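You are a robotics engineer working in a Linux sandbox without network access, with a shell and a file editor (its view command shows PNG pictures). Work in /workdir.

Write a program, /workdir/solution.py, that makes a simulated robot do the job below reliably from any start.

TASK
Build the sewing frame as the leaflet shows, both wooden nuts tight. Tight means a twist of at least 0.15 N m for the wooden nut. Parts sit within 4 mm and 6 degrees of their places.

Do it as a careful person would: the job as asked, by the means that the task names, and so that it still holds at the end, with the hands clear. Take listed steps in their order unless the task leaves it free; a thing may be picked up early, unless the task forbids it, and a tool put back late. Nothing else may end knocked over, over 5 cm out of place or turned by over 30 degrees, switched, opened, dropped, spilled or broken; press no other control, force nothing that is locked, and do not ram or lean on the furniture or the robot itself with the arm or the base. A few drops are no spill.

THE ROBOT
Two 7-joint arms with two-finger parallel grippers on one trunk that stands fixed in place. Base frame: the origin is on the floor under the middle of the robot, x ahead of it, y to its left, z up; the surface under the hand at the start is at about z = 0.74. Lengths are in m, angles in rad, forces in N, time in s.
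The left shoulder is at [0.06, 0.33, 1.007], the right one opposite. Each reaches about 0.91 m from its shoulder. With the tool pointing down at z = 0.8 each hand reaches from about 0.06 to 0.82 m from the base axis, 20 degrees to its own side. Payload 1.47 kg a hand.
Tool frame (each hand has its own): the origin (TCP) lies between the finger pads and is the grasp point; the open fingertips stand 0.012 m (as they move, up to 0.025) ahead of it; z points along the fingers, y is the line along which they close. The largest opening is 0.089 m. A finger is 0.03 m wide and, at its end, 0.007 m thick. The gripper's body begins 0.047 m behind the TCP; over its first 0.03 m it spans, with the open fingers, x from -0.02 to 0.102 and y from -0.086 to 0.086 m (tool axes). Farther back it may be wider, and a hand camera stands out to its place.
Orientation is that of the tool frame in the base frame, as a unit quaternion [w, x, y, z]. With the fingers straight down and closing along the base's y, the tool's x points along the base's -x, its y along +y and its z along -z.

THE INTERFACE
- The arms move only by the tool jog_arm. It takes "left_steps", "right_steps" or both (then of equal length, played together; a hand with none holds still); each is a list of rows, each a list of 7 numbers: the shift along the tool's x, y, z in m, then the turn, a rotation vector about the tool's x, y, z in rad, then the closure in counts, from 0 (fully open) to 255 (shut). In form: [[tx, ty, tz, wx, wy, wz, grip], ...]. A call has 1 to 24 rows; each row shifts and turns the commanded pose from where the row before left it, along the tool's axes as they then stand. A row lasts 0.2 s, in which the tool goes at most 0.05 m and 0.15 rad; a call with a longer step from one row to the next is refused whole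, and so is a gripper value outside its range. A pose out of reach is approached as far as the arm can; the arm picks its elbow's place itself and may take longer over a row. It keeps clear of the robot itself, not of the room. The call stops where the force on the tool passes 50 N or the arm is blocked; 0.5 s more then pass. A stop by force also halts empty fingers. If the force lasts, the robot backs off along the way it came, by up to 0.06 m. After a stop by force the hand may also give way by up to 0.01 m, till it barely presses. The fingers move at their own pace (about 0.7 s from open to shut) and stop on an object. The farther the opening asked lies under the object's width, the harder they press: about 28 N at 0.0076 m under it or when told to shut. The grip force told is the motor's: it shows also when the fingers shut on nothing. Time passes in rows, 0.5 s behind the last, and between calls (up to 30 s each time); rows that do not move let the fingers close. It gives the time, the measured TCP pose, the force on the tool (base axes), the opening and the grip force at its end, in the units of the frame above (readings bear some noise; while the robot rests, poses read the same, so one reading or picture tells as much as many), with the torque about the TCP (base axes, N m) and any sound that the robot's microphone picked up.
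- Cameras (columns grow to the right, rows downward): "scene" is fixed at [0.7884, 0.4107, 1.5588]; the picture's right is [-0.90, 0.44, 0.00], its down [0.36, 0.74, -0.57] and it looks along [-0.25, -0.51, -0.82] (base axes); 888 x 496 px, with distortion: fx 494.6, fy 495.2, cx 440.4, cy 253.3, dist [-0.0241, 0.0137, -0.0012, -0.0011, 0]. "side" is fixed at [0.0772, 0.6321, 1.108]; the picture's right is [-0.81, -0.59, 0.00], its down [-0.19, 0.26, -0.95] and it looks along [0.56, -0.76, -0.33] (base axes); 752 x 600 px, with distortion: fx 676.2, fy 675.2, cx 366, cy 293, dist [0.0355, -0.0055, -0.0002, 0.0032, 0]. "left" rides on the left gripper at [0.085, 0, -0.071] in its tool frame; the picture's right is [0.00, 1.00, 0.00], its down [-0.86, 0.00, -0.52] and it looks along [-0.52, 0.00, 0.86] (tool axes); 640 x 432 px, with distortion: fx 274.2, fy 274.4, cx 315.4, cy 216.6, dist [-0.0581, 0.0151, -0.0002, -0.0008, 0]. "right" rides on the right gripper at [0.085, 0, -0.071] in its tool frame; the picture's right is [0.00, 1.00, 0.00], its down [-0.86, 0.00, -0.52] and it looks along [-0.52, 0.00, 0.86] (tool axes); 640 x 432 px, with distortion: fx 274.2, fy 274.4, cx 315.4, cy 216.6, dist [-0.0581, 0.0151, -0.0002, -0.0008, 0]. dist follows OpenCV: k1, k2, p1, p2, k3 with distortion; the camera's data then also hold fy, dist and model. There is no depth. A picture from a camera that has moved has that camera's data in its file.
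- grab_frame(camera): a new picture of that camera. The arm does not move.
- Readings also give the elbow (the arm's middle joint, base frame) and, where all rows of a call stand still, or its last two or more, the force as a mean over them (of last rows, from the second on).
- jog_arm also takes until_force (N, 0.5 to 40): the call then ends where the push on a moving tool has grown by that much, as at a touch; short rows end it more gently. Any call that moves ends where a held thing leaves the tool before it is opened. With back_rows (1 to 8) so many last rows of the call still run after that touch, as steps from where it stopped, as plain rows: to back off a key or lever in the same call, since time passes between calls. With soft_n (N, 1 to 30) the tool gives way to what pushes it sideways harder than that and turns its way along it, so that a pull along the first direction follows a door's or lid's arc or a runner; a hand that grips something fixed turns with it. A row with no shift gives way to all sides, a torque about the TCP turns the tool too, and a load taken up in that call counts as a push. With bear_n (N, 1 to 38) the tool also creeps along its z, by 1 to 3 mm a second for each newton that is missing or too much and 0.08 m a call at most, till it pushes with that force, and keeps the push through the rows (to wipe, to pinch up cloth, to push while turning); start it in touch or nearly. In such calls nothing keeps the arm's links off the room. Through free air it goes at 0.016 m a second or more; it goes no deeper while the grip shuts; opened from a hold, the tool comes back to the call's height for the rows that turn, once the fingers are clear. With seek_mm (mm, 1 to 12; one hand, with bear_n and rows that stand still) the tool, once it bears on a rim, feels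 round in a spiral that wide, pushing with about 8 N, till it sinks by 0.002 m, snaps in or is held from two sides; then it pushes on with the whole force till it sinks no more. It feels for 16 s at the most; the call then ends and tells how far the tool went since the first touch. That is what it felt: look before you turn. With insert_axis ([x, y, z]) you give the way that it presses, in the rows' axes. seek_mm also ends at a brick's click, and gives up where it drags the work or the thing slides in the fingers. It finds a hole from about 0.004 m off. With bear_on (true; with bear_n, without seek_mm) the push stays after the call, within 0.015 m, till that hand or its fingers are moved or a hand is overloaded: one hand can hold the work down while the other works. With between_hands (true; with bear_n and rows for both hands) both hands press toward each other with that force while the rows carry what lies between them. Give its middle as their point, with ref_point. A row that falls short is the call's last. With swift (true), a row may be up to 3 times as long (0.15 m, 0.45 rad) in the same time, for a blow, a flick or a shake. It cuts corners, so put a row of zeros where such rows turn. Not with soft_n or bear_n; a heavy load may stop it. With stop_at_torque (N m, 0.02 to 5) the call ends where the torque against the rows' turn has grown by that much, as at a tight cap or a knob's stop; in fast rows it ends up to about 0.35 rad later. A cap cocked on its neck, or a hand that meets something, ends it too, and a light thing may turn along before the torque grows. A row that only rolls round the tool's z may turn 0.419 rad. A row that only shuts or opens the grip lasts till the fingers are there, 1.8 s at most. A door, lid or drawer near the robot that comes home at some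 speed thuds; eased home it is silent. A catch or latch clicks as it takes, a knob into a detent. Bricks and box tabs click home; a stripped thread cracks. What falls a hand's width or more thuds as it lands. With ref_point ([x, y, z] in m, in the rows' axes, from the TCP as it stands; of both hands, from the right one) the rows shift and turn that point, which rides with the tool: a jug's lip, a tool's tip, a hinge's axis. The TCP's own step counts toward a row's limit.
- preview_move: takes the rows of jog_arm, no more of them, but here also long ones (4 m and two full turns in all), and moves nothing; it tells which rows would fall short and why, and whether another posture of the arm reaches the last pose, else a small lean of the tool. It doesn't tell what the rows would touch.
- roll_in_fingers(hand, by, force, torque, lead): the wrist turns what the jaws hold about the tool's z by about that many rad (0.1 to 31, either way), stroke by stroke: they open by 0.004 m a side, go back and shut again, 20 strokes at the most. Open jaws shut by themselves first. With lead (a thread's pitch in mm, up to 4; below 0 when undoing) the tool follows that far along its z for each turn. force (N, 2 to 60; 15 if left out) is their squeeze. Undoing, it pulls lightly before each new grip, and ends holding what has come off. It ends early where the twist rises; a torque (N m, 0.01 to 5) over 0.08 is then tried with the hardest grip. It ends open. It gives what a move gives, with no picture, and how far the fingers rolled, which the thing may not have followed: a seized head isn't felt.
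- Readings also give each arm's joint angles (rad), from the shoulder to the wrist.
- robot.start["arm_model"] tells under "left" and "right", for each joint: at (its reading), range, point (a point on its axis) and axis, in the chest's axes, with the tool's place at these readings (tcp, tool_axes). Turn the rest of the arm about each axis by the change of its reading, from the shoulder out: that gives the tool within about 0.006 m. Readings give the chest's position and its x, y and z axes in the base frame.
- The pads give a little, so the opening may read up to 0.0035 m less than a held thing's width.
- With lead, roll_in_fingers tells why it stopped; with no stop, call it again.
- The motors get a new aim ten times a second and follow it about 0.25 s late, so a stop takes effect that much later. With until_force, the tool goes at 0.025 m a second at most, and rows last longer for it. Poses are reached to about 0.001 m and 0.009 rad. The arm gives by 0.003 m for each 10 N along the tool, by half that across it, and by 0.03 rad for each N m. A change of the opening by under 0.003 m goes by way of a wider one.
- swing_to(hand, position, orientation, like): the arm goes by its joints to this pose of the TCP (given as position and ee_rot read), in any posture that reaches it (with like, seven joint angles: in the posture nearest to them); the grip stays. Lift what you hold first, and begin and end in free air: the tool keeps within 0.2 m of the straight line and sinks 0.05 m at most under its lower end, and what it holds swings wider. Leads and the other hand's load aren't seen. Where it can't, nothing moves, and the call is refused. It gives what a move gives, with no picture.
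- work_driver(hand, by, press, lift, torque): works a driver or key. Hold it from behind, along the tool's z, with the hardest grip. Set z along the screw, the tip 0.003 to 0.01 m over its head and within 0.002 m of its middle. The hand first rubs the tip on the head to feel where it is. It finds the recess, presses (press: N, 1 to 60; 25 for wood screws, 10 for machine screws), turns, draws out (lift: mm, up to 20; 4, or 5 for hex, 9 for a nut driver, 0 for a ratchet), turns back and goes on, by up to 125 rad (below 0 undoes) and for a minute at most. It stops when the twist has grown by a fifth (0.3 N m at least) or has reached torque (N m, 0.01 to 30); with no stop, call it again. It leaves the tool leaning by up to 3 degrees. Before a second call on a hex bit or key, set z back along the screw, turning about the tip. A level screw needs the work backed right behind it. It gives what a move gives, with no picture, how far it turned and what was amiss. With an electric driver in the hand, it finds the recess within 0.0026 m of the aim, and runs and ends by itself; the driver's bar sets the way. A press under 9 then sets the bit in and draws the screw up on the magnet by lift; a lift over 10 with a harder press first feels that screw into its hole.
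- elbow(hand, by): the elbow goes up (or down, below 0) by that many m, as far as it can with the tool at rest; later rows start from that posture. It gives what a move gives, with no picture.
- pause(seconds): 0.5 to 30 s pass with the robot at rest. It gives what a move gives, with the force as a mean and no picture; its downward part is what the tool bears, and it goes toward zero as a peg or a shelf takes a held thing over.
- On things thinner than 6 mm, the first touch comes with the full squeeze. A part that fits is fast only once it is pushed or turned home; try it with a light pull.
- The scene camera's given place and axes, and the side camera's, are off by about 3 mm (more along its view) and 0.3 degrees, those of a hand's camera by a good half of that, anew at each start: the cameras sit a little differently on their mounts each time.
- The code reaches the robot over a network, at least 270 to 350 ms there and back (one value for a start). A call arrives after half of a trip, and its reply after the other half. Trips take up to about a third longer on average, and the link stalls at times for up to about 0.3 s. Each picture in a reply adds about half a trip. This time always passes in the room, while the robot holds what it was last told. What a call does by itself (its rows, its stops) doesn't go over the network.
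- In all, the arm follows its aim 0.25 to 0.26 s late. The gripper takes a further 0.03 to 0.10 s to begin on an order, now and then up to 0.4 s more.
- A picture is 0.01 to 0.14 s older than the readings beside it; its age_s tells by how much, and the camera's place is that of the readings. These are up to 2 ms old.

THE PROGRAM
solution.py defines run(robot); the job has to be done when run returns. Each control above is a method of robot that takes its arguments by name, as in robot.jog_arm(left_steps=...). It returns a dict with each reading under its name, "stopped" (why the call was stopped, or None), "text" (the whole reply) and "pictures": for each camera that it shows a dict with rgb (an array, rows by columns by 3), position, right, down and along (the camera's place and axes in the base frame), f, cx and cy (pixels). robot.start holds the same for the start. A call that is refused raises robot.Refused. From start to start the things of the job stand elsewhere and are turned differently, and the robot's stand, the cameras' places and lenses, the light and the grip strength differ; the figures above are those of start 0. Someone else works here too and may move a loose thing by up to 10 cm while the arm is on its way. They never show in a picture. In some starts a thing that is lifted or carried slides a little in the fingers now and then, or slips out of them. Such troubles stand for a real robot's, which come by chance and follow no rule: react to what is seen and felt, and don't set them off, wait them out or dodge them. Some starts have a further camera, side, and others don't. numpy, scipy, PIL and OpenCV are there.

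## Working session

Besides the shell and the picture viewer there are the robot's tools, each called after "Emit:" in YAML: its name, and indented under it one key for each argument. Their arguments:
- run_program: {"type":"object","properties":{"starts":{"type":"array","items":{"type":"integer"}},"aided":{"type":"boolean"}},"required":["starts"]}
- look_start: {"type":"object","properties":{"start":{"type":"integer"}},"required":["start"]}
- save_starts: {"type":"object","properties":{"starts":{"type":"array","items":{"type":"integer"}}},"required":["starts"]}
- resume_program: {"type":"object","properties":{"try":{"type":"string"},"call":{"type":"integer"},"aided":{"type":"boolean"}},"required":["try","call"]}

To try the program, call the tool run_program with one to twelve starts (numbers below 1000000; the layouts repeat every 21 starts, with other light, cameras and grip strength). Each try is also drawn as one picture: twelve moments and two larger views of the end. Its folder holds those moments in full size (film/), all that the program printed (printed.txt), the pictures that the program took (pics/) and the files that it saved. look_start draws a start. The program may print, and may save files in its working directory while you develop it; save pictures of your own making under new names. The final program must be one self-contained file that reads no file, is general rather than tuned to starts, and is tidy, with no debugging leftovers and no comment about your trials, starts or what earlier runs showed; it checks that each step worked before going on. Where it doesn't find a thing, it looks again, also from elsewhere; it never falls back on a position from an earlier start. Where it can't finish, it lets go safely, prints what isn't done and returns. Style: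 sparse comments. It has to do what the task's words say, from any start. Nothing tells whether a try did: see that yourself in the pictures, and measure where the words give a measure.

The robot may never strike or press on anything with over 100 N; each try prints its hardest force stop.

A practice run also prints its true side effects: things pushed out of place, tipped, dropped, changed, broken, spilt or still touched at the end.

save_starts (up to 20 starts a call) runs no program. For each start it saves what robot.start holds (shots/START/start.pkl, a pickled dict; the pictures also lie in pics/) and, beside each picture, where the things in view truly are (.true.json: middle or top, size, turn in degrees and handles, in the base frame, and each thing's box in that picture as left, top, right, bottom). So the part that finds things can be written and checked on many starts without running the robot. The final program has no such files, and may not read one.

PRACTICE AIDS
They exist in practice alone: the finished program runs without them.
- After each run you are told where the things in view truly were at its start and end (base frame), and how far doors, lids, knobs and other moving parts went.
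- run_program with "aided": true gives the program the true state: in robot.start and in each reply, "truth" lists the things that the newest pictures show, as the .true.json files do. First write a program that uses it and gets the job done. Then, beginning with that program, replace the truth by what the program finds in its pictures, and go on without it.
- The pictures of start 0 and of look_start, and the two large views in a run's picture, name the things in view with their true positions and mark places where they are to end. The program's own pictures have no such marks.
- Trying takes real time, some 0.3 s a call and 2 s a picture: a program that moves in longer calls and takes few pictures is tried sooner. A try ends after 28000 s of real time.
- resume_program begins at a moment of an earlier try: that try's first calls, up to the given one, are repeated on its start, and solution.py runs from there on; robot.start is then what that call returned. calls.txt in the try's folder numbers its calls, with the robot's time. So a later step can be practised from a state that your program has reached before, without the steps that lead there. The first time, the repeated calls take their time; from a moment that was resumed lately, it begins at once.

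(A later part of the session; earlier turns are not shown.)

```bash
cd /workdir; cat src/e_grip.py src/f_hand.py
```

```text
# ---------------------------------------------------------------- choosing grips

RISE = 0.05
SLIDE = 0.012
LEANS = np.radians([0, 10, -10, 20, -20, 30, -30, 40, -40, 50, -50])
PAD_SPOTS = sorted(itertools.product(range(-10, 11, 2), range(2, 20)), key=lambda s: 0.5 * abs(s[0]) - s[1])
AROUND = np.arange(24) * np.pi / 12
SPARE = 0.014
NUT_WIDTH, PITCH = 0.039, 0.00175
OPENINGS = (SPARE, 0), (0.008, 1.5), (0.005, 4)

# base, seats: what it goes on and where (mm); depth: how far it goes in; turns: its like turns;
# pinch, floor: height of the grip and the fingertips' lowest; sides: (camera's yaw, width, cost); lean: the most.
Recipe = namedtuple("Recipe", "base seats depth turns pinch floor sides lean")
RECIPES = {
    "strip": Recipe("bed", [(*GATE_SLOT, 18)], 12, AROUND[::12], 18, 13.5, [(a, 14, 0) for a in AROUND[::12]], 0.6),
    "key": Recipe("bed", [(*p, 14) for p in KEY_SLOTS], 16, AROUND[::12], 30, 20,
                  [(a, 5, 0) for a in AROUND[::12]] + [(a, 26, 0.5) for a in AROUND[6::12]], 0.8),
    "upright": Recipe("bed", [(*p, 8) for p in SOCKETS], 22, AROUND[::6], 160, 144, [(a, 11, 0) for a in AROUND], 0.6),
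    "crossbar": Recipe("bed", [(0, -22, 150)], 36, AROUND[::12], 9, 2, [(a, 30, 0) for a in AROUND[::12]], 0.6),
    "nut": Recipe("crossbar", [(*p, 16) for p in STUD_HOLES], 18, AROUND, 8, 2.5,
                  [(a + np.pi / 8, 39, 0) for a in AROUND[::3]], 0.4),
    "peg": Recipe("crossbar", [(*p, -10) for p in PEG_HOLES], 26, AROUND, 35, 28.5, [(a, 16, 0) for a in AROUND], 0.8),
}
Grip = namedtuple("Grip", "T width spare cost")
Plan = namedtuple("Plan", "cost hand part grip seat")


def fitting_grips(part, most):
    """Tool poses, in the part's frame, that pinch it with the fingertips clear of what it goes into."""
    recipe, up = RECIPES[part.kind], part.T[2, :3]
    ground = (part.shape.corners @ up).min() + 1.5 * MM
    spots = np.array([(x, 0, z) for x, z in PAD_SPOTS]) * MM
    for (yaw, width, cost), lean in itertools.product(recipe.sides, LEANS):
        R = tool_axes(yaw, lean)
        if part.lying or abs(lean) > most or abs(R[:, 1] @ up) > 0.45 or R[:, 2] @ up > -0.5:
            continue
        tips = Z * recipe.pinch * MM + spots @ R.T
        corners = tips + np.array([-15 * MM, 15 * MM])[:, None, None] * R[:, 0]
        clear = (corners[..., 2].min(0) >= recipe.floor * MM) & ((corners @ up).min(0) >= ground)
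        if clear.any():
            T = pose(tips[clear.argmax()] - fingertip(width * MM) * R[:, 2], R)
            yield Grip(T, width * MM, SPARE, cost + (lean / 0.5) ** 2 + 8 * (part.kind == "nut" and lean != 0))


def level_frame(part, up):
    """Axes in the part's frame: x along it as it lies, z as nearly up as its faces allow."""
    if part.kind in ("peg", "upright") and up[2] < STANDING:
        x, z = Z, unit(up * [1, 1, 0])
    else:
        k = np.abs(up).argmax()
        z = np.eye(3)[k] * np.sign(up[k])
        x = np.eye(3)[(part.shape.size * (z == 0)).argmax()]
    return pose(part.shape.middle, np.c_[x, np.cross(z, x), z])


def bite(points, facing):
    """Width and length of what the pads get of a part's points, given from between the fingertips."""
    x, y, z = points.T
    swept, firm = (np.abs(x) < 0.016) & (z < MM), (np.abs(x) < 0.013) & (z < -2 * MM) & facing
    if not firm.any():
        return 0, 0
    low, high = y[swept].min(), y[swept].max()
    sides = [x[firm & (np.abs(y - side) < 0.5 * MM)] for side in (low, high)]
    return round(high - low, 3), min(s.max(initial=-1) for s in sides) - max(s.min(initial=1) for s in sides)


def lifting_grips(part, leans=LEANS[:7], rolls=(0,)):
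    """Grips from above that lift a part as it lies, whether or not it could be fitted that way."""
    frame = level_frame(part, part.T[2, :3])
    points, up = carry(inverse(frame), part.shape.edges[:, :3]), (part.T @ frame)[2, :3]
    normals = part.shape.edges[:, 6:12].reshape(-1, 2, 3) @ frame[:3, :3]
    span = np.ptp(points[:, 0]) * (0.8 if part.big else 1)
    places = [(0, X * x * span, roll) for x in (0, -0.15, 0.15, -0.3, 0.3, -0.38, 0.38, -0.47, 0.47) for roll in rolls]
    places += [(np.pi / 2, Y * y * MM, 0) for y in (0, -5, 5, -10, 10) if not part.big]
    for (yaw, place, roll), lean in itertools.product(places, leans):
        R = rotation(X * roll) @ tool_axes(yaw, lean)
        near = points[np.abs((points - place) @ tool_axes(yaw)[:, 0]) < 0.014]
        dip = 0.015 * abs(R[:, 0] @ up) + (np.ptp(near @ R[:, 1]) / 2 + 0.012) * abs(R[:, 1] @ up)
        ground = (points @ up).min() + 1.5 * MM + dip
        lowest = max(near[:, 2].min(), near[:, 2].max() - 0.024, (ground - place @ up) / up[2])
        for lift in (0, 0.006, 0.012):
            tip = place + Z * (lowest + lift)
            width, length = bite((points - tip) @ R, np.abs(normals @ R[:, 1]).max(1) > 0.97)
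            if length > 3 * MM:
                cost = 12 * (1 + R[:, 2] @ up) + place @ place / 0.05 ** 2 + 2 * yaw + 300 * lift + 0.015 / length
                for turned in (R, R * [-1, -1, 1]):
                    yield Grip(frame @ pose(tip - fingertip(width) * R[:, 2], turned), width, SPARE, cost)


def first_grips(part):
    """All the grips that get a part off its place, however awkward."""
    if not (part.lying or part.kind in LONG):
        return fitting_grips(part, 0.7 if part.big else 1)
    return lifting_grips(part, LEANS[:7] if part.big else LEANS, (0, -0.22, 0.22, -0.44, 0.44) if part.rolls else (0,))


def pressing_poses(arm, part):
    """Poses in which an edge of the shut fingertips bears on the top of a flat part."""
    corners = carry(part.T, part.shape.corners)
    top = corners[corners[:, 2] > corners[:, 2].max() - 3 * MM - 0.02 * part.shape.size.max()].mean(0)
    aside = 0.27 * part.shape.size.min() * unit(np.cross(part.T[:3, part.shape.size.argmax()], Z))
    tips, poses = oblong(30, 14, fingertip(0) / MM), []
    for turn, lean, roll in itertools.product(np.arange(-2, 2.1, 0.33), *[np.arange(-0.75, 0.8, 0.25)] * 2):
        R = tool_axes(arm.bearing(top) + turn, lean, roll)
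        ends = tips @ R.T
        poses += [pose(top + k * aside - ends[ends[:, 2] < ends[:, 2].min() + MM].mean(0), R) for k in (-1, 0, 1)]
    return np.array(poses)


def partners(first, grips):
    """The grips with which a second hand can take a part over. Crosswise pads set it straight both ways."""
    def body(grip):
        balls = np.vstack([hand_balls(grip.width), hand_balls(grip.width + SPARE)])
        return carry(grip.T, balls[:, :3]), balls[:, 3]

    (a, radii), found = body(first), []
    for grip in grips:
        if abs(first.T[:3, 2] @ grip.T[:3, 2]) < 0.55:
            b, sizes = body(grip)
            if (spatial.distance.cdist(a, b) - radii[:, None] - sizes).min() > 4 * MM:
                found.append(grip._replace(cost=grip.cost + first.cost + 3 * abs(first.T[:3, 1] @ grip.T[:3, 1])))
    return sorted(found, key=lambda grip: grip.cost)


def stance_cost(arm, poses, gap, blocks, margin=2 * MM):
    """Cost of going straight down to each pose from above; 100 or more where that can't be done."""
    stack = np.array([poses] * 3)
    stack[:, :, 2, 3] += np.array([0, RISE / 2, RISE])[:, None]
    strain, room = arm.judge(stack.reshape(-1, 4, 4), hand_balls(gap), blocks)
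    strain, room = strain.reshape(3, -1).max(0), room.reshape(3, len(poses), -1).min(0)
    tops = np.array([T[2, 3] + np.abs(T[2, :3]) @ half for T, half in blocks])
    beside = tops > (poses[:, 2, 3] + fingertip(gap) * poses[:, 2, 2] - 0.015 * np.abs(poses[:, 2, 0]))[:, None]
    crowding = (4 * np.exp(-np.maximum(room, 0) / 0.009) * beside).sum(1)
    return strain + crowding + 100 * (room < np.where(beside, margin, margin / 4)).any(1)


def usable(hand, part, grips, blocks, whim):
    """The grips that the hand can reach, the cheapest first. With whim, a retry differs and may fit tighter."""
    rated, margin = [], 2 * MM / (1 + whim * CHANCE.random())
    for width in {grip.width for grip in grips}:
        same = [grip for grip in grips if grip.width == width]
        poses = np.array([part.T @ grip.T for grip in same])
        costs = np.array([stance_cost(hand.arm, poses, width + spare, blocks, margin) + extra + whim * CHANCE.random()
                          for spare, extra in OPENINGS]) + whim * CHANCE.random(len(same))
        rated += [grip._replace(spare=OPENINGS[cost.argmin()][0], cost=grip.cost + cost.min())
                  for grip, cost in zip(same, costs.T) if cost.min() < 50]
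    return sorted(rated, key=lambda grip: grip.cost)


def plan_move(hand, part, grips, goals, blocks):
    """The best way for one hand to take a part to any of the goals, with one of the usable grips."""
    best, tried = None, set()
    for grip in grips:
        if best and grip.cost >= best.cost:
            break
        poses = goals @ grip.T
        sort = grip.width, min(map(tuple, poses.reshape(-1, 16).round(2)))
        if sort not in tried:
            tried.add(sort)
            swing = np.abs(hand.arm.ways(poses)[:, 5] - hand.arm.ways((part.T @ grip.T)[None])[0, 5])
            total = grip.cost + stance_cost(hand.arm, poses, grip.width + SPARE, blocks) + 0.1 * swing
            total += np.linalg.norm(goals[:, :3, 3] - part.T[:3, 3], axis=1)
            if total.min() < (best.cost if best else 50):
                best = Plan(total.min(), hand, part, grip, goals[total.argmin()])
    return best


def likes(kind, seat):
    """The poses in which a part sits equally well."""
    return np.array([seat @ level(0, 0, 0, turn) for turn in RECIPES[kind].turns])


def cheapest(plans):
    return min(filter(None, plans), key=lambda plan: plan.cost, default=None)


# ---------------------------------------------------------------- driving a hand

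class Trouble(Exception):
    """A step went wrong; the job looks again and retries."""


MISHAPS = Trouble, ArithmeticError, LookupError, ValueError


class Hand:
    FULL_GAP = 0.089
    PADS = Z * 0.016

    def __init__(self, robot, name):
        self.robot, self.name = robot, name
        self.side = 1 if name == "left" else -1
        self.arm = Arm(name, robot.start)
        self.home = pose((0.33, self.side * 0.32, 1.11), tool_axes(0))
        self.mount = np.eye(4)
        self.closure, self.load, self.held, self.width, self.outing = 0, None, None, 0, 0
        self.read(robot.start)
        self.aim = self.T
        self.first_view = self.view(robot.start)
        self.camera = inverse(self.T) @ self.first_view.given
        self.blocks_at_home = self.arm.blocks(self.arm.joints(self.home[None])[0][0], self.home, self.FULL_GAP)

    def read(self, reply):
        w, x, y, z = reply[f"{self.name}_ee_rot"]
        self.T = pose(reply[f"{self.name}_position"], Rotation.from_quat([x, y, z, w]).as_matrix())
        self.gap = reply[f"{self.name}_gripper_width"]
        self.force = np.array(reply[f"{self.name}_force"])
        self.joints = np.array(reply[f"{self.name}_joint angles"])
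        self.stopped, self.text = reply.get("stopped"), reply.get("text", "")
        if self.load:
            self.load.T = self.T @ self.held

    def send(self, control, **arguments):
        try:
            self.read(getattr(self.robot, control)(**arguments))
        except self.robot.Refused as refusal:
            raise Trouble(f"{control} was refused ({refusal})") from None

    def view(self, reply):
        return View(reply["pictures"][self.name], self.mount, self.fingers())

    def picture(self):
        view = self.view(self.robot.grab_frame(camera=self.name))
        self.T = view.given @ inverse(self.camera)
        if self.load:
            self.load.T = self.T @ self.held
        return view

    def follow(self, poses, **options):
        """Plays one row for each pose. False if the hand was stopped on the way or fell short."""
        for first in range(0, len(poses), 24):
            rows, start = [], self.aim
            for T in poses[first:first + 24]:
                step, self.aim = inverse(self.aim) @ T, T
                rows.append([*step[:3, 3].tolist(), *rotvec(step[:3, :3]).tolist(), self.closure])
            self.send("jog_arm", **{f"{self.name}_steps": rows}, **options)
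            short = np.linalg.norm(self.T[:3, 3] - self.aim[:3, 3]) > 0.015
            self.reckon(unit(self.aim[:3, 3] - start[:3, 3]) * ("until_force" in options))
            if self.load and self.gap < self.width - 3 * MM:
                raise Trouble(f"the {self.load.kind} slipped out")
            if self.stopped or short:
                return False
        return True

    def reckon(self, line):
        """Rows add to the commanded pose, which a stop leaves somewhere on the line of the rows."""
        if self.stopped:
            self.aim = shifted(self.aim, line * (line @ (self.T[:3, 3] - self.aim[:3, 3])))
        error = np.r_[self.T[:3, 3] - self.aim[:3, 3], 0.15 * rotvec(self.T[:3, :3] @ self.aim[:3, :3].T)]
        if np.linalg.norm(error) > 5 * MM + 0.3 * MM * np.linalg.norm(self.force):
            self.aim = self.T

    def glide(self, *goals, pace=0.02, **options):
        poses = [self.aim]
        for goal in goals:
            a = poses[-1]
            twist = np.r_[goal[:3, 3] - a[:3, 3], rotvec(goal[:3, :3] @ a[:3, :3].T)]
            n = 1 + int(max(np.linalg.norm(twist[:3]) / pace, np.linalg.norm(twist[3:]) / 0.12))
            poses += [twisted(a, twist * (k + 1) / n, a[:3, 3]) for k in range(n)]
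        return self.follow(poses[1:], **options)

    def want_gap(self, gap):
        self.closure = int(round(255 * np.clip(1 - gap / self.FULL_GAP, 0, 1)))

    def set_gap(self, gap):
        self.want_gap(gap)
        self.follow([self.aim])

    def swing(self, T):
        """Goes by the joints, into the posture that the paths are planned for."""
        x, y, z, w = Rotation.from_matrix(T[:3, :3]).as_quat().tolist()
        like = self.arm.joints(T[None])[0][0].tolist()
        self.send("swing_to", hand=self.name, position=T[:3, 3].tolist(), orientation=[w, x, y, z], like=like)
        self.aim = T
        self.reckon(np.zeros(3))

    def roll(self, by, torque):
        """Turns a nut along its thread. True once the twist has reached that torque."""
        self.send("roll_in_fingers", hand=self.name, by=by, torque=torque, lead=np.copysign(2.0, by).item())
        self.aim = self.T
        self.want_gap(self.gap)
        if self.gap < 0.03:
            raise Trouble("the fingers lost the nut")
        return "rose to the torque" in self.text

    def crank(self, foot, height, by, torque):
        """Like roll, for a hand that has to lean: strokes about the axis of a nut at some height over its foot."""
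        stance, stroke = shifted(self.aim, -Z * height), np.copysign(np.pi / 4, by)

        def turned():
            return wrap(yaw_of(self.T) - yaw_of(stance))

        def arc(end, pace, **options):
            angles = np.linspace(turned(), end, 2 + int(abs(end - turned()) / pace))[1:]
            return self.follow([twisted(stance, np.r_[Z * height, Z * a], foot) for a in angles], **options)

        start, end, stops = 0.0, -stroke / 2, 0
        for _ in range(round(by / stroke) + 1):
            self.set_gap(NUT_WIDTH + SPARE)
            self.aim = self.T
            arc(start, 0.13)
            self.set_gap(0)
            if self.gap < 0.03:
                raise Trouble("the fingers lost the nut")
            arc(end, 0.066 if height > 0.004 else 0.033, stop_at_torque=0.85 * torque)
            stops = (stops + 1) * ("torque grew" in self.text)
            if stops == 2:
                break
            start, end = (turned(), turned() - stroke / 3) if stops else (stroke / 2, -stroke / 2)
            height = max(height - PITCH * stroke / (2 * np.pi), 0.5 * MM)
        self.release()
        self.aim = self.T
        arc(0.0, 0.13)
        return stops == 2

    def lower(self, depth, force, pace=0.0015):
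        """Straight down until the push has grown by that force. True at a touch."""
        return not self.glide(shifted(self.aim, -Z * depth), pace=pace, until_force=force)

    def press(self):
        """Bears down gently and gives way to the sides, so that a chamfer can guide the load."""
        self.follow([self.aim] * 8, bear_n=8, soft_n=1, insert_axis=(-self.aim[2, :3]).tolist())
        self.aim = self.T
        if self.force[2] > 2:
            self.lower(0.005, 1)  # the stop sets the commanded pose back to the measured one

    def slide(self, depth, shift):
        """Comes down on a thing, draws it along by friction and lifts off."""
        if self.lower(depth, 3, 0.003):
            self.glide(shifted(self.aim, shift), pace=0.007, bear_n=4, insert_axis=(-self.aim[2, :3]).tolist())
            self.aim = self.T
        self.rise(RISE)

    def rise(self, height):
        self.glide(shifted(self.aim, Z * height), pace=0.012)

    def grasp(self, part, grip):
        """Shuts the fingers, which draw the part into their middle and in line with their pads."""
        self.set_gap(0)
        if abs(self.gap - grip.width) > 3 * MM:
            raise Trouble(f"the fingers missed the {part.kind}")
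        held = inverse(self.T) @ part.T
        centre = carry(held @ grip.T, self.PADS)
        self.held = twisted(held, np.r_[-centre[1] * Y, np.cross(held[:3, :3] @ grip.T[:3, 1], Y)], centre)
        self.load, self.width, part.T = part, self.gap, self.T @ self.held

    def release(self):
        self.load = None
        self.set_gap(self.gap + SPARE)

    def fingers(self):
        return Part("fingers", self.T, finger_shape(self.gap))

    def balls(self):
        if not self.load:
            return hand_balls(max(self.gap, self.FULL_GAP * (1 - self.closure / 255)))
        slid = shifted(self.held, -SLIDE * self.T[2, :3])
        return np.vstack([hand_balls(self.gap), part_balls(self.load, self.held), part_balls(self.load, slid)])

    def blocks(self):
        """The room that the arm takes, and with a load also the room that it needs to lower it."""
        blocks = self.arm.blocks(self.joints, self.T, self.gap)
        return blocks + [(shifted(T, -Z * 0.06), half) for T, half in blocks[-3:] if self.load]

    @property
    def parked(self):
        return np.linalg.norm(self.T[:3, 3] - self.home[:3, 3]) < 0.02
```

```bash
cd /workdir; cat src/g_job.py
```

```text
# ---------------------------------------------------------------- the bench: moving about and looking

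INVENTORY = {"peg block": 1, "upright block": 1, "crossbar": 1, "upright": 2, "strip": 1, "book": 1, "nut": 2,
             "key": 3, "peg": 3}
CONFIRMED = 0.4
TALLEST = 0.93


class Bench:
    """Both hands and what is known about the things on the table."""
    SWEEPS = [((), 0, 0), (((-0.1, 0.06), (-0.1, 0.24), (0.1, 0.24), (0.12, 0.04)), 0.31, 1.3),
              (((0.0, 0.0), (0.0, 0.15), (-0.18, 0.12), (0.18, 0.14)), 0.38, 0.9)]

    def __init__(self, robot):
        self.hands = [Hand(robot, name) for name in HANDS]
        self.parts, self.ghosts = [], []
        self.setbacks = 0
        self.surveyed, self.clearings = False, 6
        self.keep_above = 0.995
        self.side_wall = -0.475
        self.ground = None

    def all(self, kind):
        return [part for part in self.parts if part.kind == kind]

    def one(self, kind):
        return self.all(kind)[0]

    def loose(self, kind):
        return [part for part in self.all(kind) if not part.seat]

    def lacking(self, kind):
        return INVENTORY[kind] - len(self.all(kind))

    def unfitted(self, kind):
        return self.lacking(kind) + len(self.loose(kind))

    def next_kind(self):
        return next((kind for kind in RECIPES if self.unfitted(kind)), None)

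    def seats(self, kind):
        """The empty seats for a kind of part, by number; on a crossbar that isn't fitted yet, where they will be."""
        recipe, taken = RECIPES[kind], [part.seat for part in self.all(kind)]
        fitted = [base.T for base in self.all(recipe.base) if base.seat or base.kind == "bed"]
        base = fitted[0] if fitted else self.seats(recipe.base)[1]
        return {k: base @ pose(np.array(at) * MM) for k, at in enumerate(recipe.seats, 1) if k not in taken}

    def other(self, hand):
        return self.hands[1 - self.hands.index(hand)]

    def covers(self):
        return self.parts + [hand.fingers() for hand in self.hands if hand.load]

    def blocks(self, hand, *skip, alone=False):
        room = [block_between((0.2, -1, 0.5), (1.5, 1, self.keep_above)),
                block_between((-0.5, -1, 0), (1.5, self.side_wall, 1.06)),
                block_between(hand.arm.shoulder - [0.065, 0.065, 0.5], hand.arm.shoulder + [0.065, 0.065, -0.11])]
        other = self.other(hand)
        room += other.blocks() if other.load and not alone else other.blocks_at_home
        return room + [block_of(p) for p in self.parts if p not in skip]

    def travel(self, hand, goal):
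        if not self.other(hand).load:
            self.park(self.other(hand))
        if not self.drive(hand, goal, self.blocks(hand, hand.load)):
            raise Trouble("no free path")

    def drive(self, hand, goal, blocks):
        """Moves a hand around the blocks to a pose, keeping its load over the table. False if no path is found."""
        def risk(points):
            return 150 * np.clip(-self.inland(points), 0, 0.1) if hand.load else 0

        path = hand.arm.path(hand.aim, goal, hand.balls(), blocks, risk)
        if path is None:
            return False
        if hand.parked:
            hand.outing = self.other(hand).outing + 1
        self.straighten(hand)
        wander = np.cumsum(np.abs(np.diff(hand.arm.joints(path)[0][:, [0, 6]], axis=0)) @ [1, 0.45])
        for piece in np.split(path, 1 + np.flatnonzero(np.diff(wander // 0.5))):
            if not hand.follow(piece):
                raise Trouble("a move was cut short")
            self.straighten(hand)
        return True

    @staticmethod
    def straighten(hand, drift=0.2):
        """The elbow wanders as the tool moves; a swing on the spot brings it back."""
        try:
            if hand.load and abs(hand.joints[2]) > 0.45:
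                hand.send("elbow", hand=hand.name, by=0.2)
            elif not hand.load and abs(hand.joints[2]) > drift:
                hand.swing(hand.aim)
        except Trouble:
            pass

    def park(self, hand):
        """Sends a hand home. The other one goes first if it came later, or if there is no way past it."""
        other = self.other(hand)
        for mover in [other] * (other.outing > hand.outing) + [hand, other, hand, hand]:
            if not (hand.parked or mover.parked or mover.load):
                self.drive(mover, mover.home, self.blocks(mover) + self.other(mover).blocks())
        if not hand.parked:
            raise Trouble("no free path home")

    def look(self, hands, point, distance, slope, unlike=(), skip=None):
        """A picture of a point from about that distance and slope, from another side than the given views."""
        choices = []
        for hand in hands:
            poses = []
            for turn, lean, far in itertools.product(np.arange(-2, 2.1, 0.4), np.arange(-0.6, 1.1, 0.15), (1, 1.3)):
                T = pose(axes=tool_axes(hand.arm.bearing(point) + turn, lean))
                camera = T @ hand.camera
                poses.append(shifted(T, point - carry(camera, unit(np.array([0, -0.2, 1])) * distance * far)))
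            poses = np.array(poses)
            strain, room = hand.arm.judge(poses, hand.balls(), self.blocks(hand, hand.load))
            eyes = (poses @ hand.camera)[:, :3, 3]
            sight = unit(eyes - point)
            cost = strain + 100 * (room.min(1) < 0.015) + 3 * np.exp(-np.maximum(room.min(1), 0) / 0.02)
            cost += ((np.arcsin(sight[:, 2]) - slope) / 0.25) ** 2 + 3 * np.linalg.norm(eyes - point, axis=1) / distance
            cost += np.linalg.norm(poses[:, :3, 3] - hand.T[:3, 3], axis=1) + 0.5 * self.setbacks * CHANCE.random(len(cost))
            for view in unlike:
                cost += 4 * np.exp(-((sight - unit(view.eye - point)) ** 2).sum(1) / 0.4)
                cost += 1.0 * np.exp(-((poses[:, :3, 1] - view.T[:3, 0]) ** 2).sum(1) / 0.5)
            for cover in self.covers():
                if cover is not skip:
                    cost += 6 * cover.hides(point, eyes, 0.008) * (cover.distance(point) > 0.008)
            choices += [(c, hand, T) for c, T in zip(cost, poses) if c < 100]
        for _, hand, T in sorted(choices, key=lambda choice: choice[0])[:3]:
            try:
                self.travel(hand, T)
            except Trouble:
                continue
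            return hand.picture()
        return None

    def sweep(self, spots, distance, slope):
        """Pictures of spots around the bed, each by the hand on its side."""
        views, middle = [], self.one("bed").middle
        for hand in self.hands:
            for dx, dy in spots:
                point = np.r_[middle[:2] + [dx, hand.side * dy], TABLE]
                views += filter(None, [self.look([hand], point, distance, slope, views[-1:])])
        return views

    def overview(self):
        views = self.sweep(((-0.13, 0.15), (0.0, 0.03), (0.14, 0.16)), 0.39, 1.35)
        if len(views) < 2:
            raise Trouble("the hands can't get to look over the table")
        return views

    def find_bed(self, views):
        everywhere = np.array([[0.2, -0.35], [0.95, 0.3]])
        enough = CONFIRMED if any(part.seat for part in self.parts) else SURE
        for spot in ((0.55, 0.05), (0.4, -0.1), (0.7, -0.1), None):
            for hand in self.hands:
                found = find("bed", 1, [v for v in views if v.mount is hand.mount], [], everywhere, [(False, TABLE)])
                if found and found[0].merit > enough:
                    return found[0]
            if spot:
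                views += filter(None, [self.look([hand], np.r_[spot, TABLE], 0.42, 1.3) for hand in self.hands])
        raise Trouble("the bed wasn't found")

    def survey(self):
        views = [hand.first_view for hand in self.hands]
        for hand in self.hands:
            hand.swing(shifted(hand.home, Z * 0.015))
        self.parts = [self.find_bed(views)]
        bed = self.one("bed")
        views += self.overview()
        calibrate([bed], views, self.parts)
        self.parts.append(find_leaflet(views, self.parts, bed))
        for kind in INVENTORY:
            self.gather(kind, views)
            if kind == "crossbar":
                calibrate([p for p in self.parts if p.kind != "leaflet" and lean_of(p.T) < 0.1], views, self.parts)
        stands = [p.middle for p in self.parts if p.kind != "leaflet"]
        self.ground = np.vstack([stands, carry(bed.T, bed.shape.corners)])[:, :2]
        self.side_wall = min(self.side_wall, self.ground[:, 1].min() - 0.125)
        self.surveyed, self.keep_above = True, TABLE

    def inland(self, points):
        """How far points lie inside the outline of the places where things stood, which is surely table."""
        sides = spatial.ConvexHull(self.ground).equations
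        return -(points[..., :2] @ sides[:, :2].T + sides[:, 2]).max(-1)

    def area(self):
        return self.one("bed").middle[:2] + np.array([[-0.28, -0.39], [0.28, 0.42]])

    def gather(self, kind, views):
        rests = [(False, TABLE + 0.018)] * (kind == "key") + [(False, TABLE)]
        rests += [(True, TABLE + h) for h in (0.003, 0.03, 0.016)] * (kind in LYING)
        rests += [(False, TABLE + 0.03)] * (kind in RECIPES)
        if self.surveyed and kind == self.next_kind():
            self.gather_in_seats(kind, views)
        if self.lacking(kind):
            ghosts = [ghost for ghost in self.ghosts if ghost.kind == kind]
            self.parts += [part for part in find(kind, self.lacking(kind), views, self.parts, self.area(), rests)
                           if part.merit > SURE or not overlaps(part, ghosts)]

    def gather_in_seats(self, kind, views):
        """Finds parts that are in an empty seat, or part of the way in."""
        half = RECIPES[kind].depth / 2 * MM
        for seat in self.seats(kind).values():
            part = Part(kind, shifted(seat, Z * half))
            if self.lacking(kind):
                fit(part, views, self.parts, askew(part, half + 2 * MM))
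                part.merit, shown = likeness(part, views, self.parts)
                afresh = shown > 0.7 and not overlaps(part, self.all(kind))
                if afresh and part.merit > SURE and part.T[2, 3] > seat[2, 3] - 2.5 * MM:
                    self.parts.append(part)

    def forget(self, part):
        self.parts.remove(part)
        self.ghosts.append(part)

    def lose(self, part):
        self.forget(part)
        raise Trouble(f"the {part.kind} isn't where it was")

    def resurvey(self, kinds):
        """Checks the loose things, and the seated parts of these kinds, and looks for what is gone."""
        self.keep_above = TALLEST
        views = self.overview()
        bed = self.one("bed")
        if not self.track(bed, views, on_table(0.004, 0.02)):
            self.move(bed, self.find_bed(views).T)
        for part in [p for p in self.parts if p.kind in INVENTORY]:
            merit, shown = likeness(part, views, self.parts)
            if part.seat:
                odd = part.kind in kinds and shown > 1 and merit < (0.2 if part.studied else LIKELY)
                if odd and not self.inspect(part, views):
                    part.seat = None
            elif shown > 0.7:
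                if part.merit < SURE or not self.track(part, views, on_table(0.003, 0.02), widen=(1,)):
                    self.parts.remove(part)
        for kind in INVENTORY:
            self.gather(kind, views)
        self.keep_above = TABLE

    def search(self, kind):
        """Looks closely at the doubtful parts of a kind, and from further sides for those that are lacking."""
        views, self.ghosts = [], [ghost for ghost in self.ghosts if not self.lacking(kind) or CHANCE.random() < 0.7]
        for spots, distance, slope in self.SWEEPS:
            self.keep_above = TALLEST
            views += self.sweep(spots, distance, slope) if self.lacking(kind) else []
            self.keep_above = TABLE + 0.05
            for suspect in itertools.islice(self.suspects(kind, views), 4):
                if self.study(suspect) < CONFIRMED:
                    self.forget(suspect)
        self.keep_above = TABLE

    def suspects(self, kind, views):
        """Takes up one likely part after the other; last of all, mere patches of its colour."""
        patches = self.patches(kind, views)
        while True:
            if views:
                self.gather(kind, views)
            if views and self.lacking(kind) and all(part.merit > SURE or part.studied for part in self.loose(kind)):
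                self.parts += itertools.islice(patches, 1)
            doubtful = [part for part in self.loose(kind) if part.merit < SURE and not part.studied]
            if not doubtful:
                return
            yield doubtful[0]

    def patches(self, kind, views):
        """Places where several views show a part's colour, and no known thing behind accounts for that."""
        spots = [colour_spots(kind, resting(kind, kind in LYING, TABLE + h), views, self.parts, self.area(), 12)
                 for h in (0, 0.03)]
        perches = [shifted(seat, Z * RECIPES[kind].depth * MM) for seat in self.seats(kind).values()]
        for T in itertools.chain(perches, *zip(*spots)):
            part, behind = Part(kind, T), alike(kind, self.parts) + self.all("leaflet")
            points = core_points(part)
            votes = [v.match(kind, points) * v.sees(points, self.parts) * ~v.against(points, behind) for v in views]
            if np.mean(votes, axis=1).sum() > 0.7 and not overlaps(part, self.all(kind) + self.ghosts):
                yield part

    def move(self, part, T):
        """Sets a part's pose; what is built on the bed goes along with it."""
        for rider in self.parts:
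            if part.kind == "bed" and rider.seat:
                rider.T = T @ inverse(part.T) @ rider.T
        part.T = T

    def track(self, part, views, freedom, pivot=None, widen=(1, 3, 6)):
        """Refits a part, ever more widely, till the pictures confirm it. False, and no change, if they don't."""
        for scale in widen:
            trial, covers = Part(part.kind, part.T), [c for c in self.covers() if c is not part]
            support = fit(trial, views, covers, freedom * scale, pivot)
            if support > 0.17 + 0.09 * scale and likeness(trial, views, covers)[0] > LIKELY:
                self.move(part, trial.T)
                return True
        return False

    def judged(self, part, views, freedom, pivot=None, shift=0):
        """A refitted copy of a part; its merit is low if the edges disagree in any direction."""
        trial, covers = Part(part.kind, shifted(part.T, shift)), [c for c in self.covers() if c is not part]
        support = fit(trial, views, covers, freedom, pivot)
        trial.merit = likeness(trial, views, covers)[0] * min(1, support / (0.3 if part.kind == "upright" else 0.55))
        return trial

    def refit(self, part, views, freedoms, pivot=None):
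        """Fits a part with each of the freedoms, then any way up; a later fit has to be clearly better."""
        best = Part(part.kind, part.T)
        best.merit = 0.15
        for freedom in freedoms:
            trial = self.judged(part, views, freedom, pivot)
            best = trial if trial.merit > best.merit + 0.06 else best
        if best.merit < SURE and len(views) > 1:
            start, part.T = part.T, tumble(part, views, [c for c in self.covers() if c is not part], pivot)
            trial, part.T = self.judged(part, views, on_table(MM)), start
            best = trial if trial.merit > max(best.merit + 0.12, 0.45) else best
        part.T = best.T
        return best.merit

    def comb(self, part, views):
        """A long part also fits its edges when shifted along itself. True if it was put right by such a shift."""
        here = self.judged(part, views, on_table(2 * MM, 0.01))
        along, across = part.T[:3, 0], unit(np.cross(part.T[:3, 0], Z))
        freedom = moves([(along, 0.009), (across, 2 * MM)], [(Z, 0.015)])
        trials = [self.judged(part, views, freedom, None, along * shift) for shift in np.arange(-0.12, 0.121, 0.015)]
        best = max(trials, key=lambda trial: trial.merit)
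        better = best.merit > max(1.25 * here.merit, 0.4) and np.linalg.norm(best.middle - part.middle) > 5 * MM
        if better:
            part.T = best.T
        return better

    def inspect(self, part, views):
        """Whether a part sits at its believed pose, at the right height."""
        sideways = on_table(2.5 * MM) if len(views) > 2 else moves([(views[0].T[:3, 0], 2 * MM)])
        seated, raised = (self.judged(part, views, np.vstack([moves([(Z, 1.5 * MM + lift / 4)]), sideways]), None, Z * lift)
                          for lift in (0, 0.006))
        if raised.merit > seated.merit + 0.08:
            return raised.merit > 0.45 and abs(raised.T[2, 3] - part.T[2, 3]) < 2.5 * MM
        return seated.merit > CONFIRMED

    def turn_tenon(self, upright, views):
        """Finds how an upright is turned about its own axis."""
        covers, trials = [c for c in self.covers() if c is not upright], []
        for turn in AROUND[:6]:
            trial = Part("tenon", upright.T @ level(0, 0, 0, turn))
            x, y, z = trial.T[:3, :3].T
            fit(trial, views, covers, moves([(x, 2 * MM), (y, 2 * MM)], [(z, 0.14)]))
            tally = np.array([0.0, 10.0])
            for view in views:
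                edges = Edges(view, trial, covers, 3)
                offset, worth = edges.nearest(1.5)
                weight = edges.weight * ((edges.points - trial.T[:3, 3]) @ z < 21.5 * MM)
                tally += weight @ (worth * np.exp(-(offset / 0.8) ** 2)), weight.sum()
            trials.append((tally[0] / tally[1], yaw_of(inverse(upright.T) @ trial.T)))
        merit, turn = max(trials)
        if merit > 0.3:
            upright.T = upright.T @ level(0, 0, 0, wrap(turn, np.pi / 2))

    def study(self, part):
        """Close looks from three sides at a part whose pose is in doubt. Returns how well they bear it out."""
        views = []
        for slope in (1.2, 0.7, 0.7):
            views += filter(None, [self.look(self.hands, part.middle, 0.17 + part.shape.size.max() / 4, slope, views, part)])
        part.studied = True
        if not views:
            return 0.0
        settle(part, views, self.parts, 0.008)
        part.merit = self.refit(part, views, [on_table(MM, 0.01), askew(part, 0.006)])
        if part.kind in LONG and part.merit < 0.75 and self.comb(part, views):
            part.merit = self.refit(part, views, [on_table(MM, 0.01), askew(part, 0.006)])
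        return part.merit

    def check_tenon(self, upright):
        """An upright's turn only shows from the side."""
        view = self.look(self.hands, carry(upright.T, Z * 0.01), 0.2, 0.7, (), upright)
        if view:
            if not self.track(upright, [view], on_table(0.008), widen=(1,)):
                self.lose(upright)
            self.turn_tenon(upright, [view])
```

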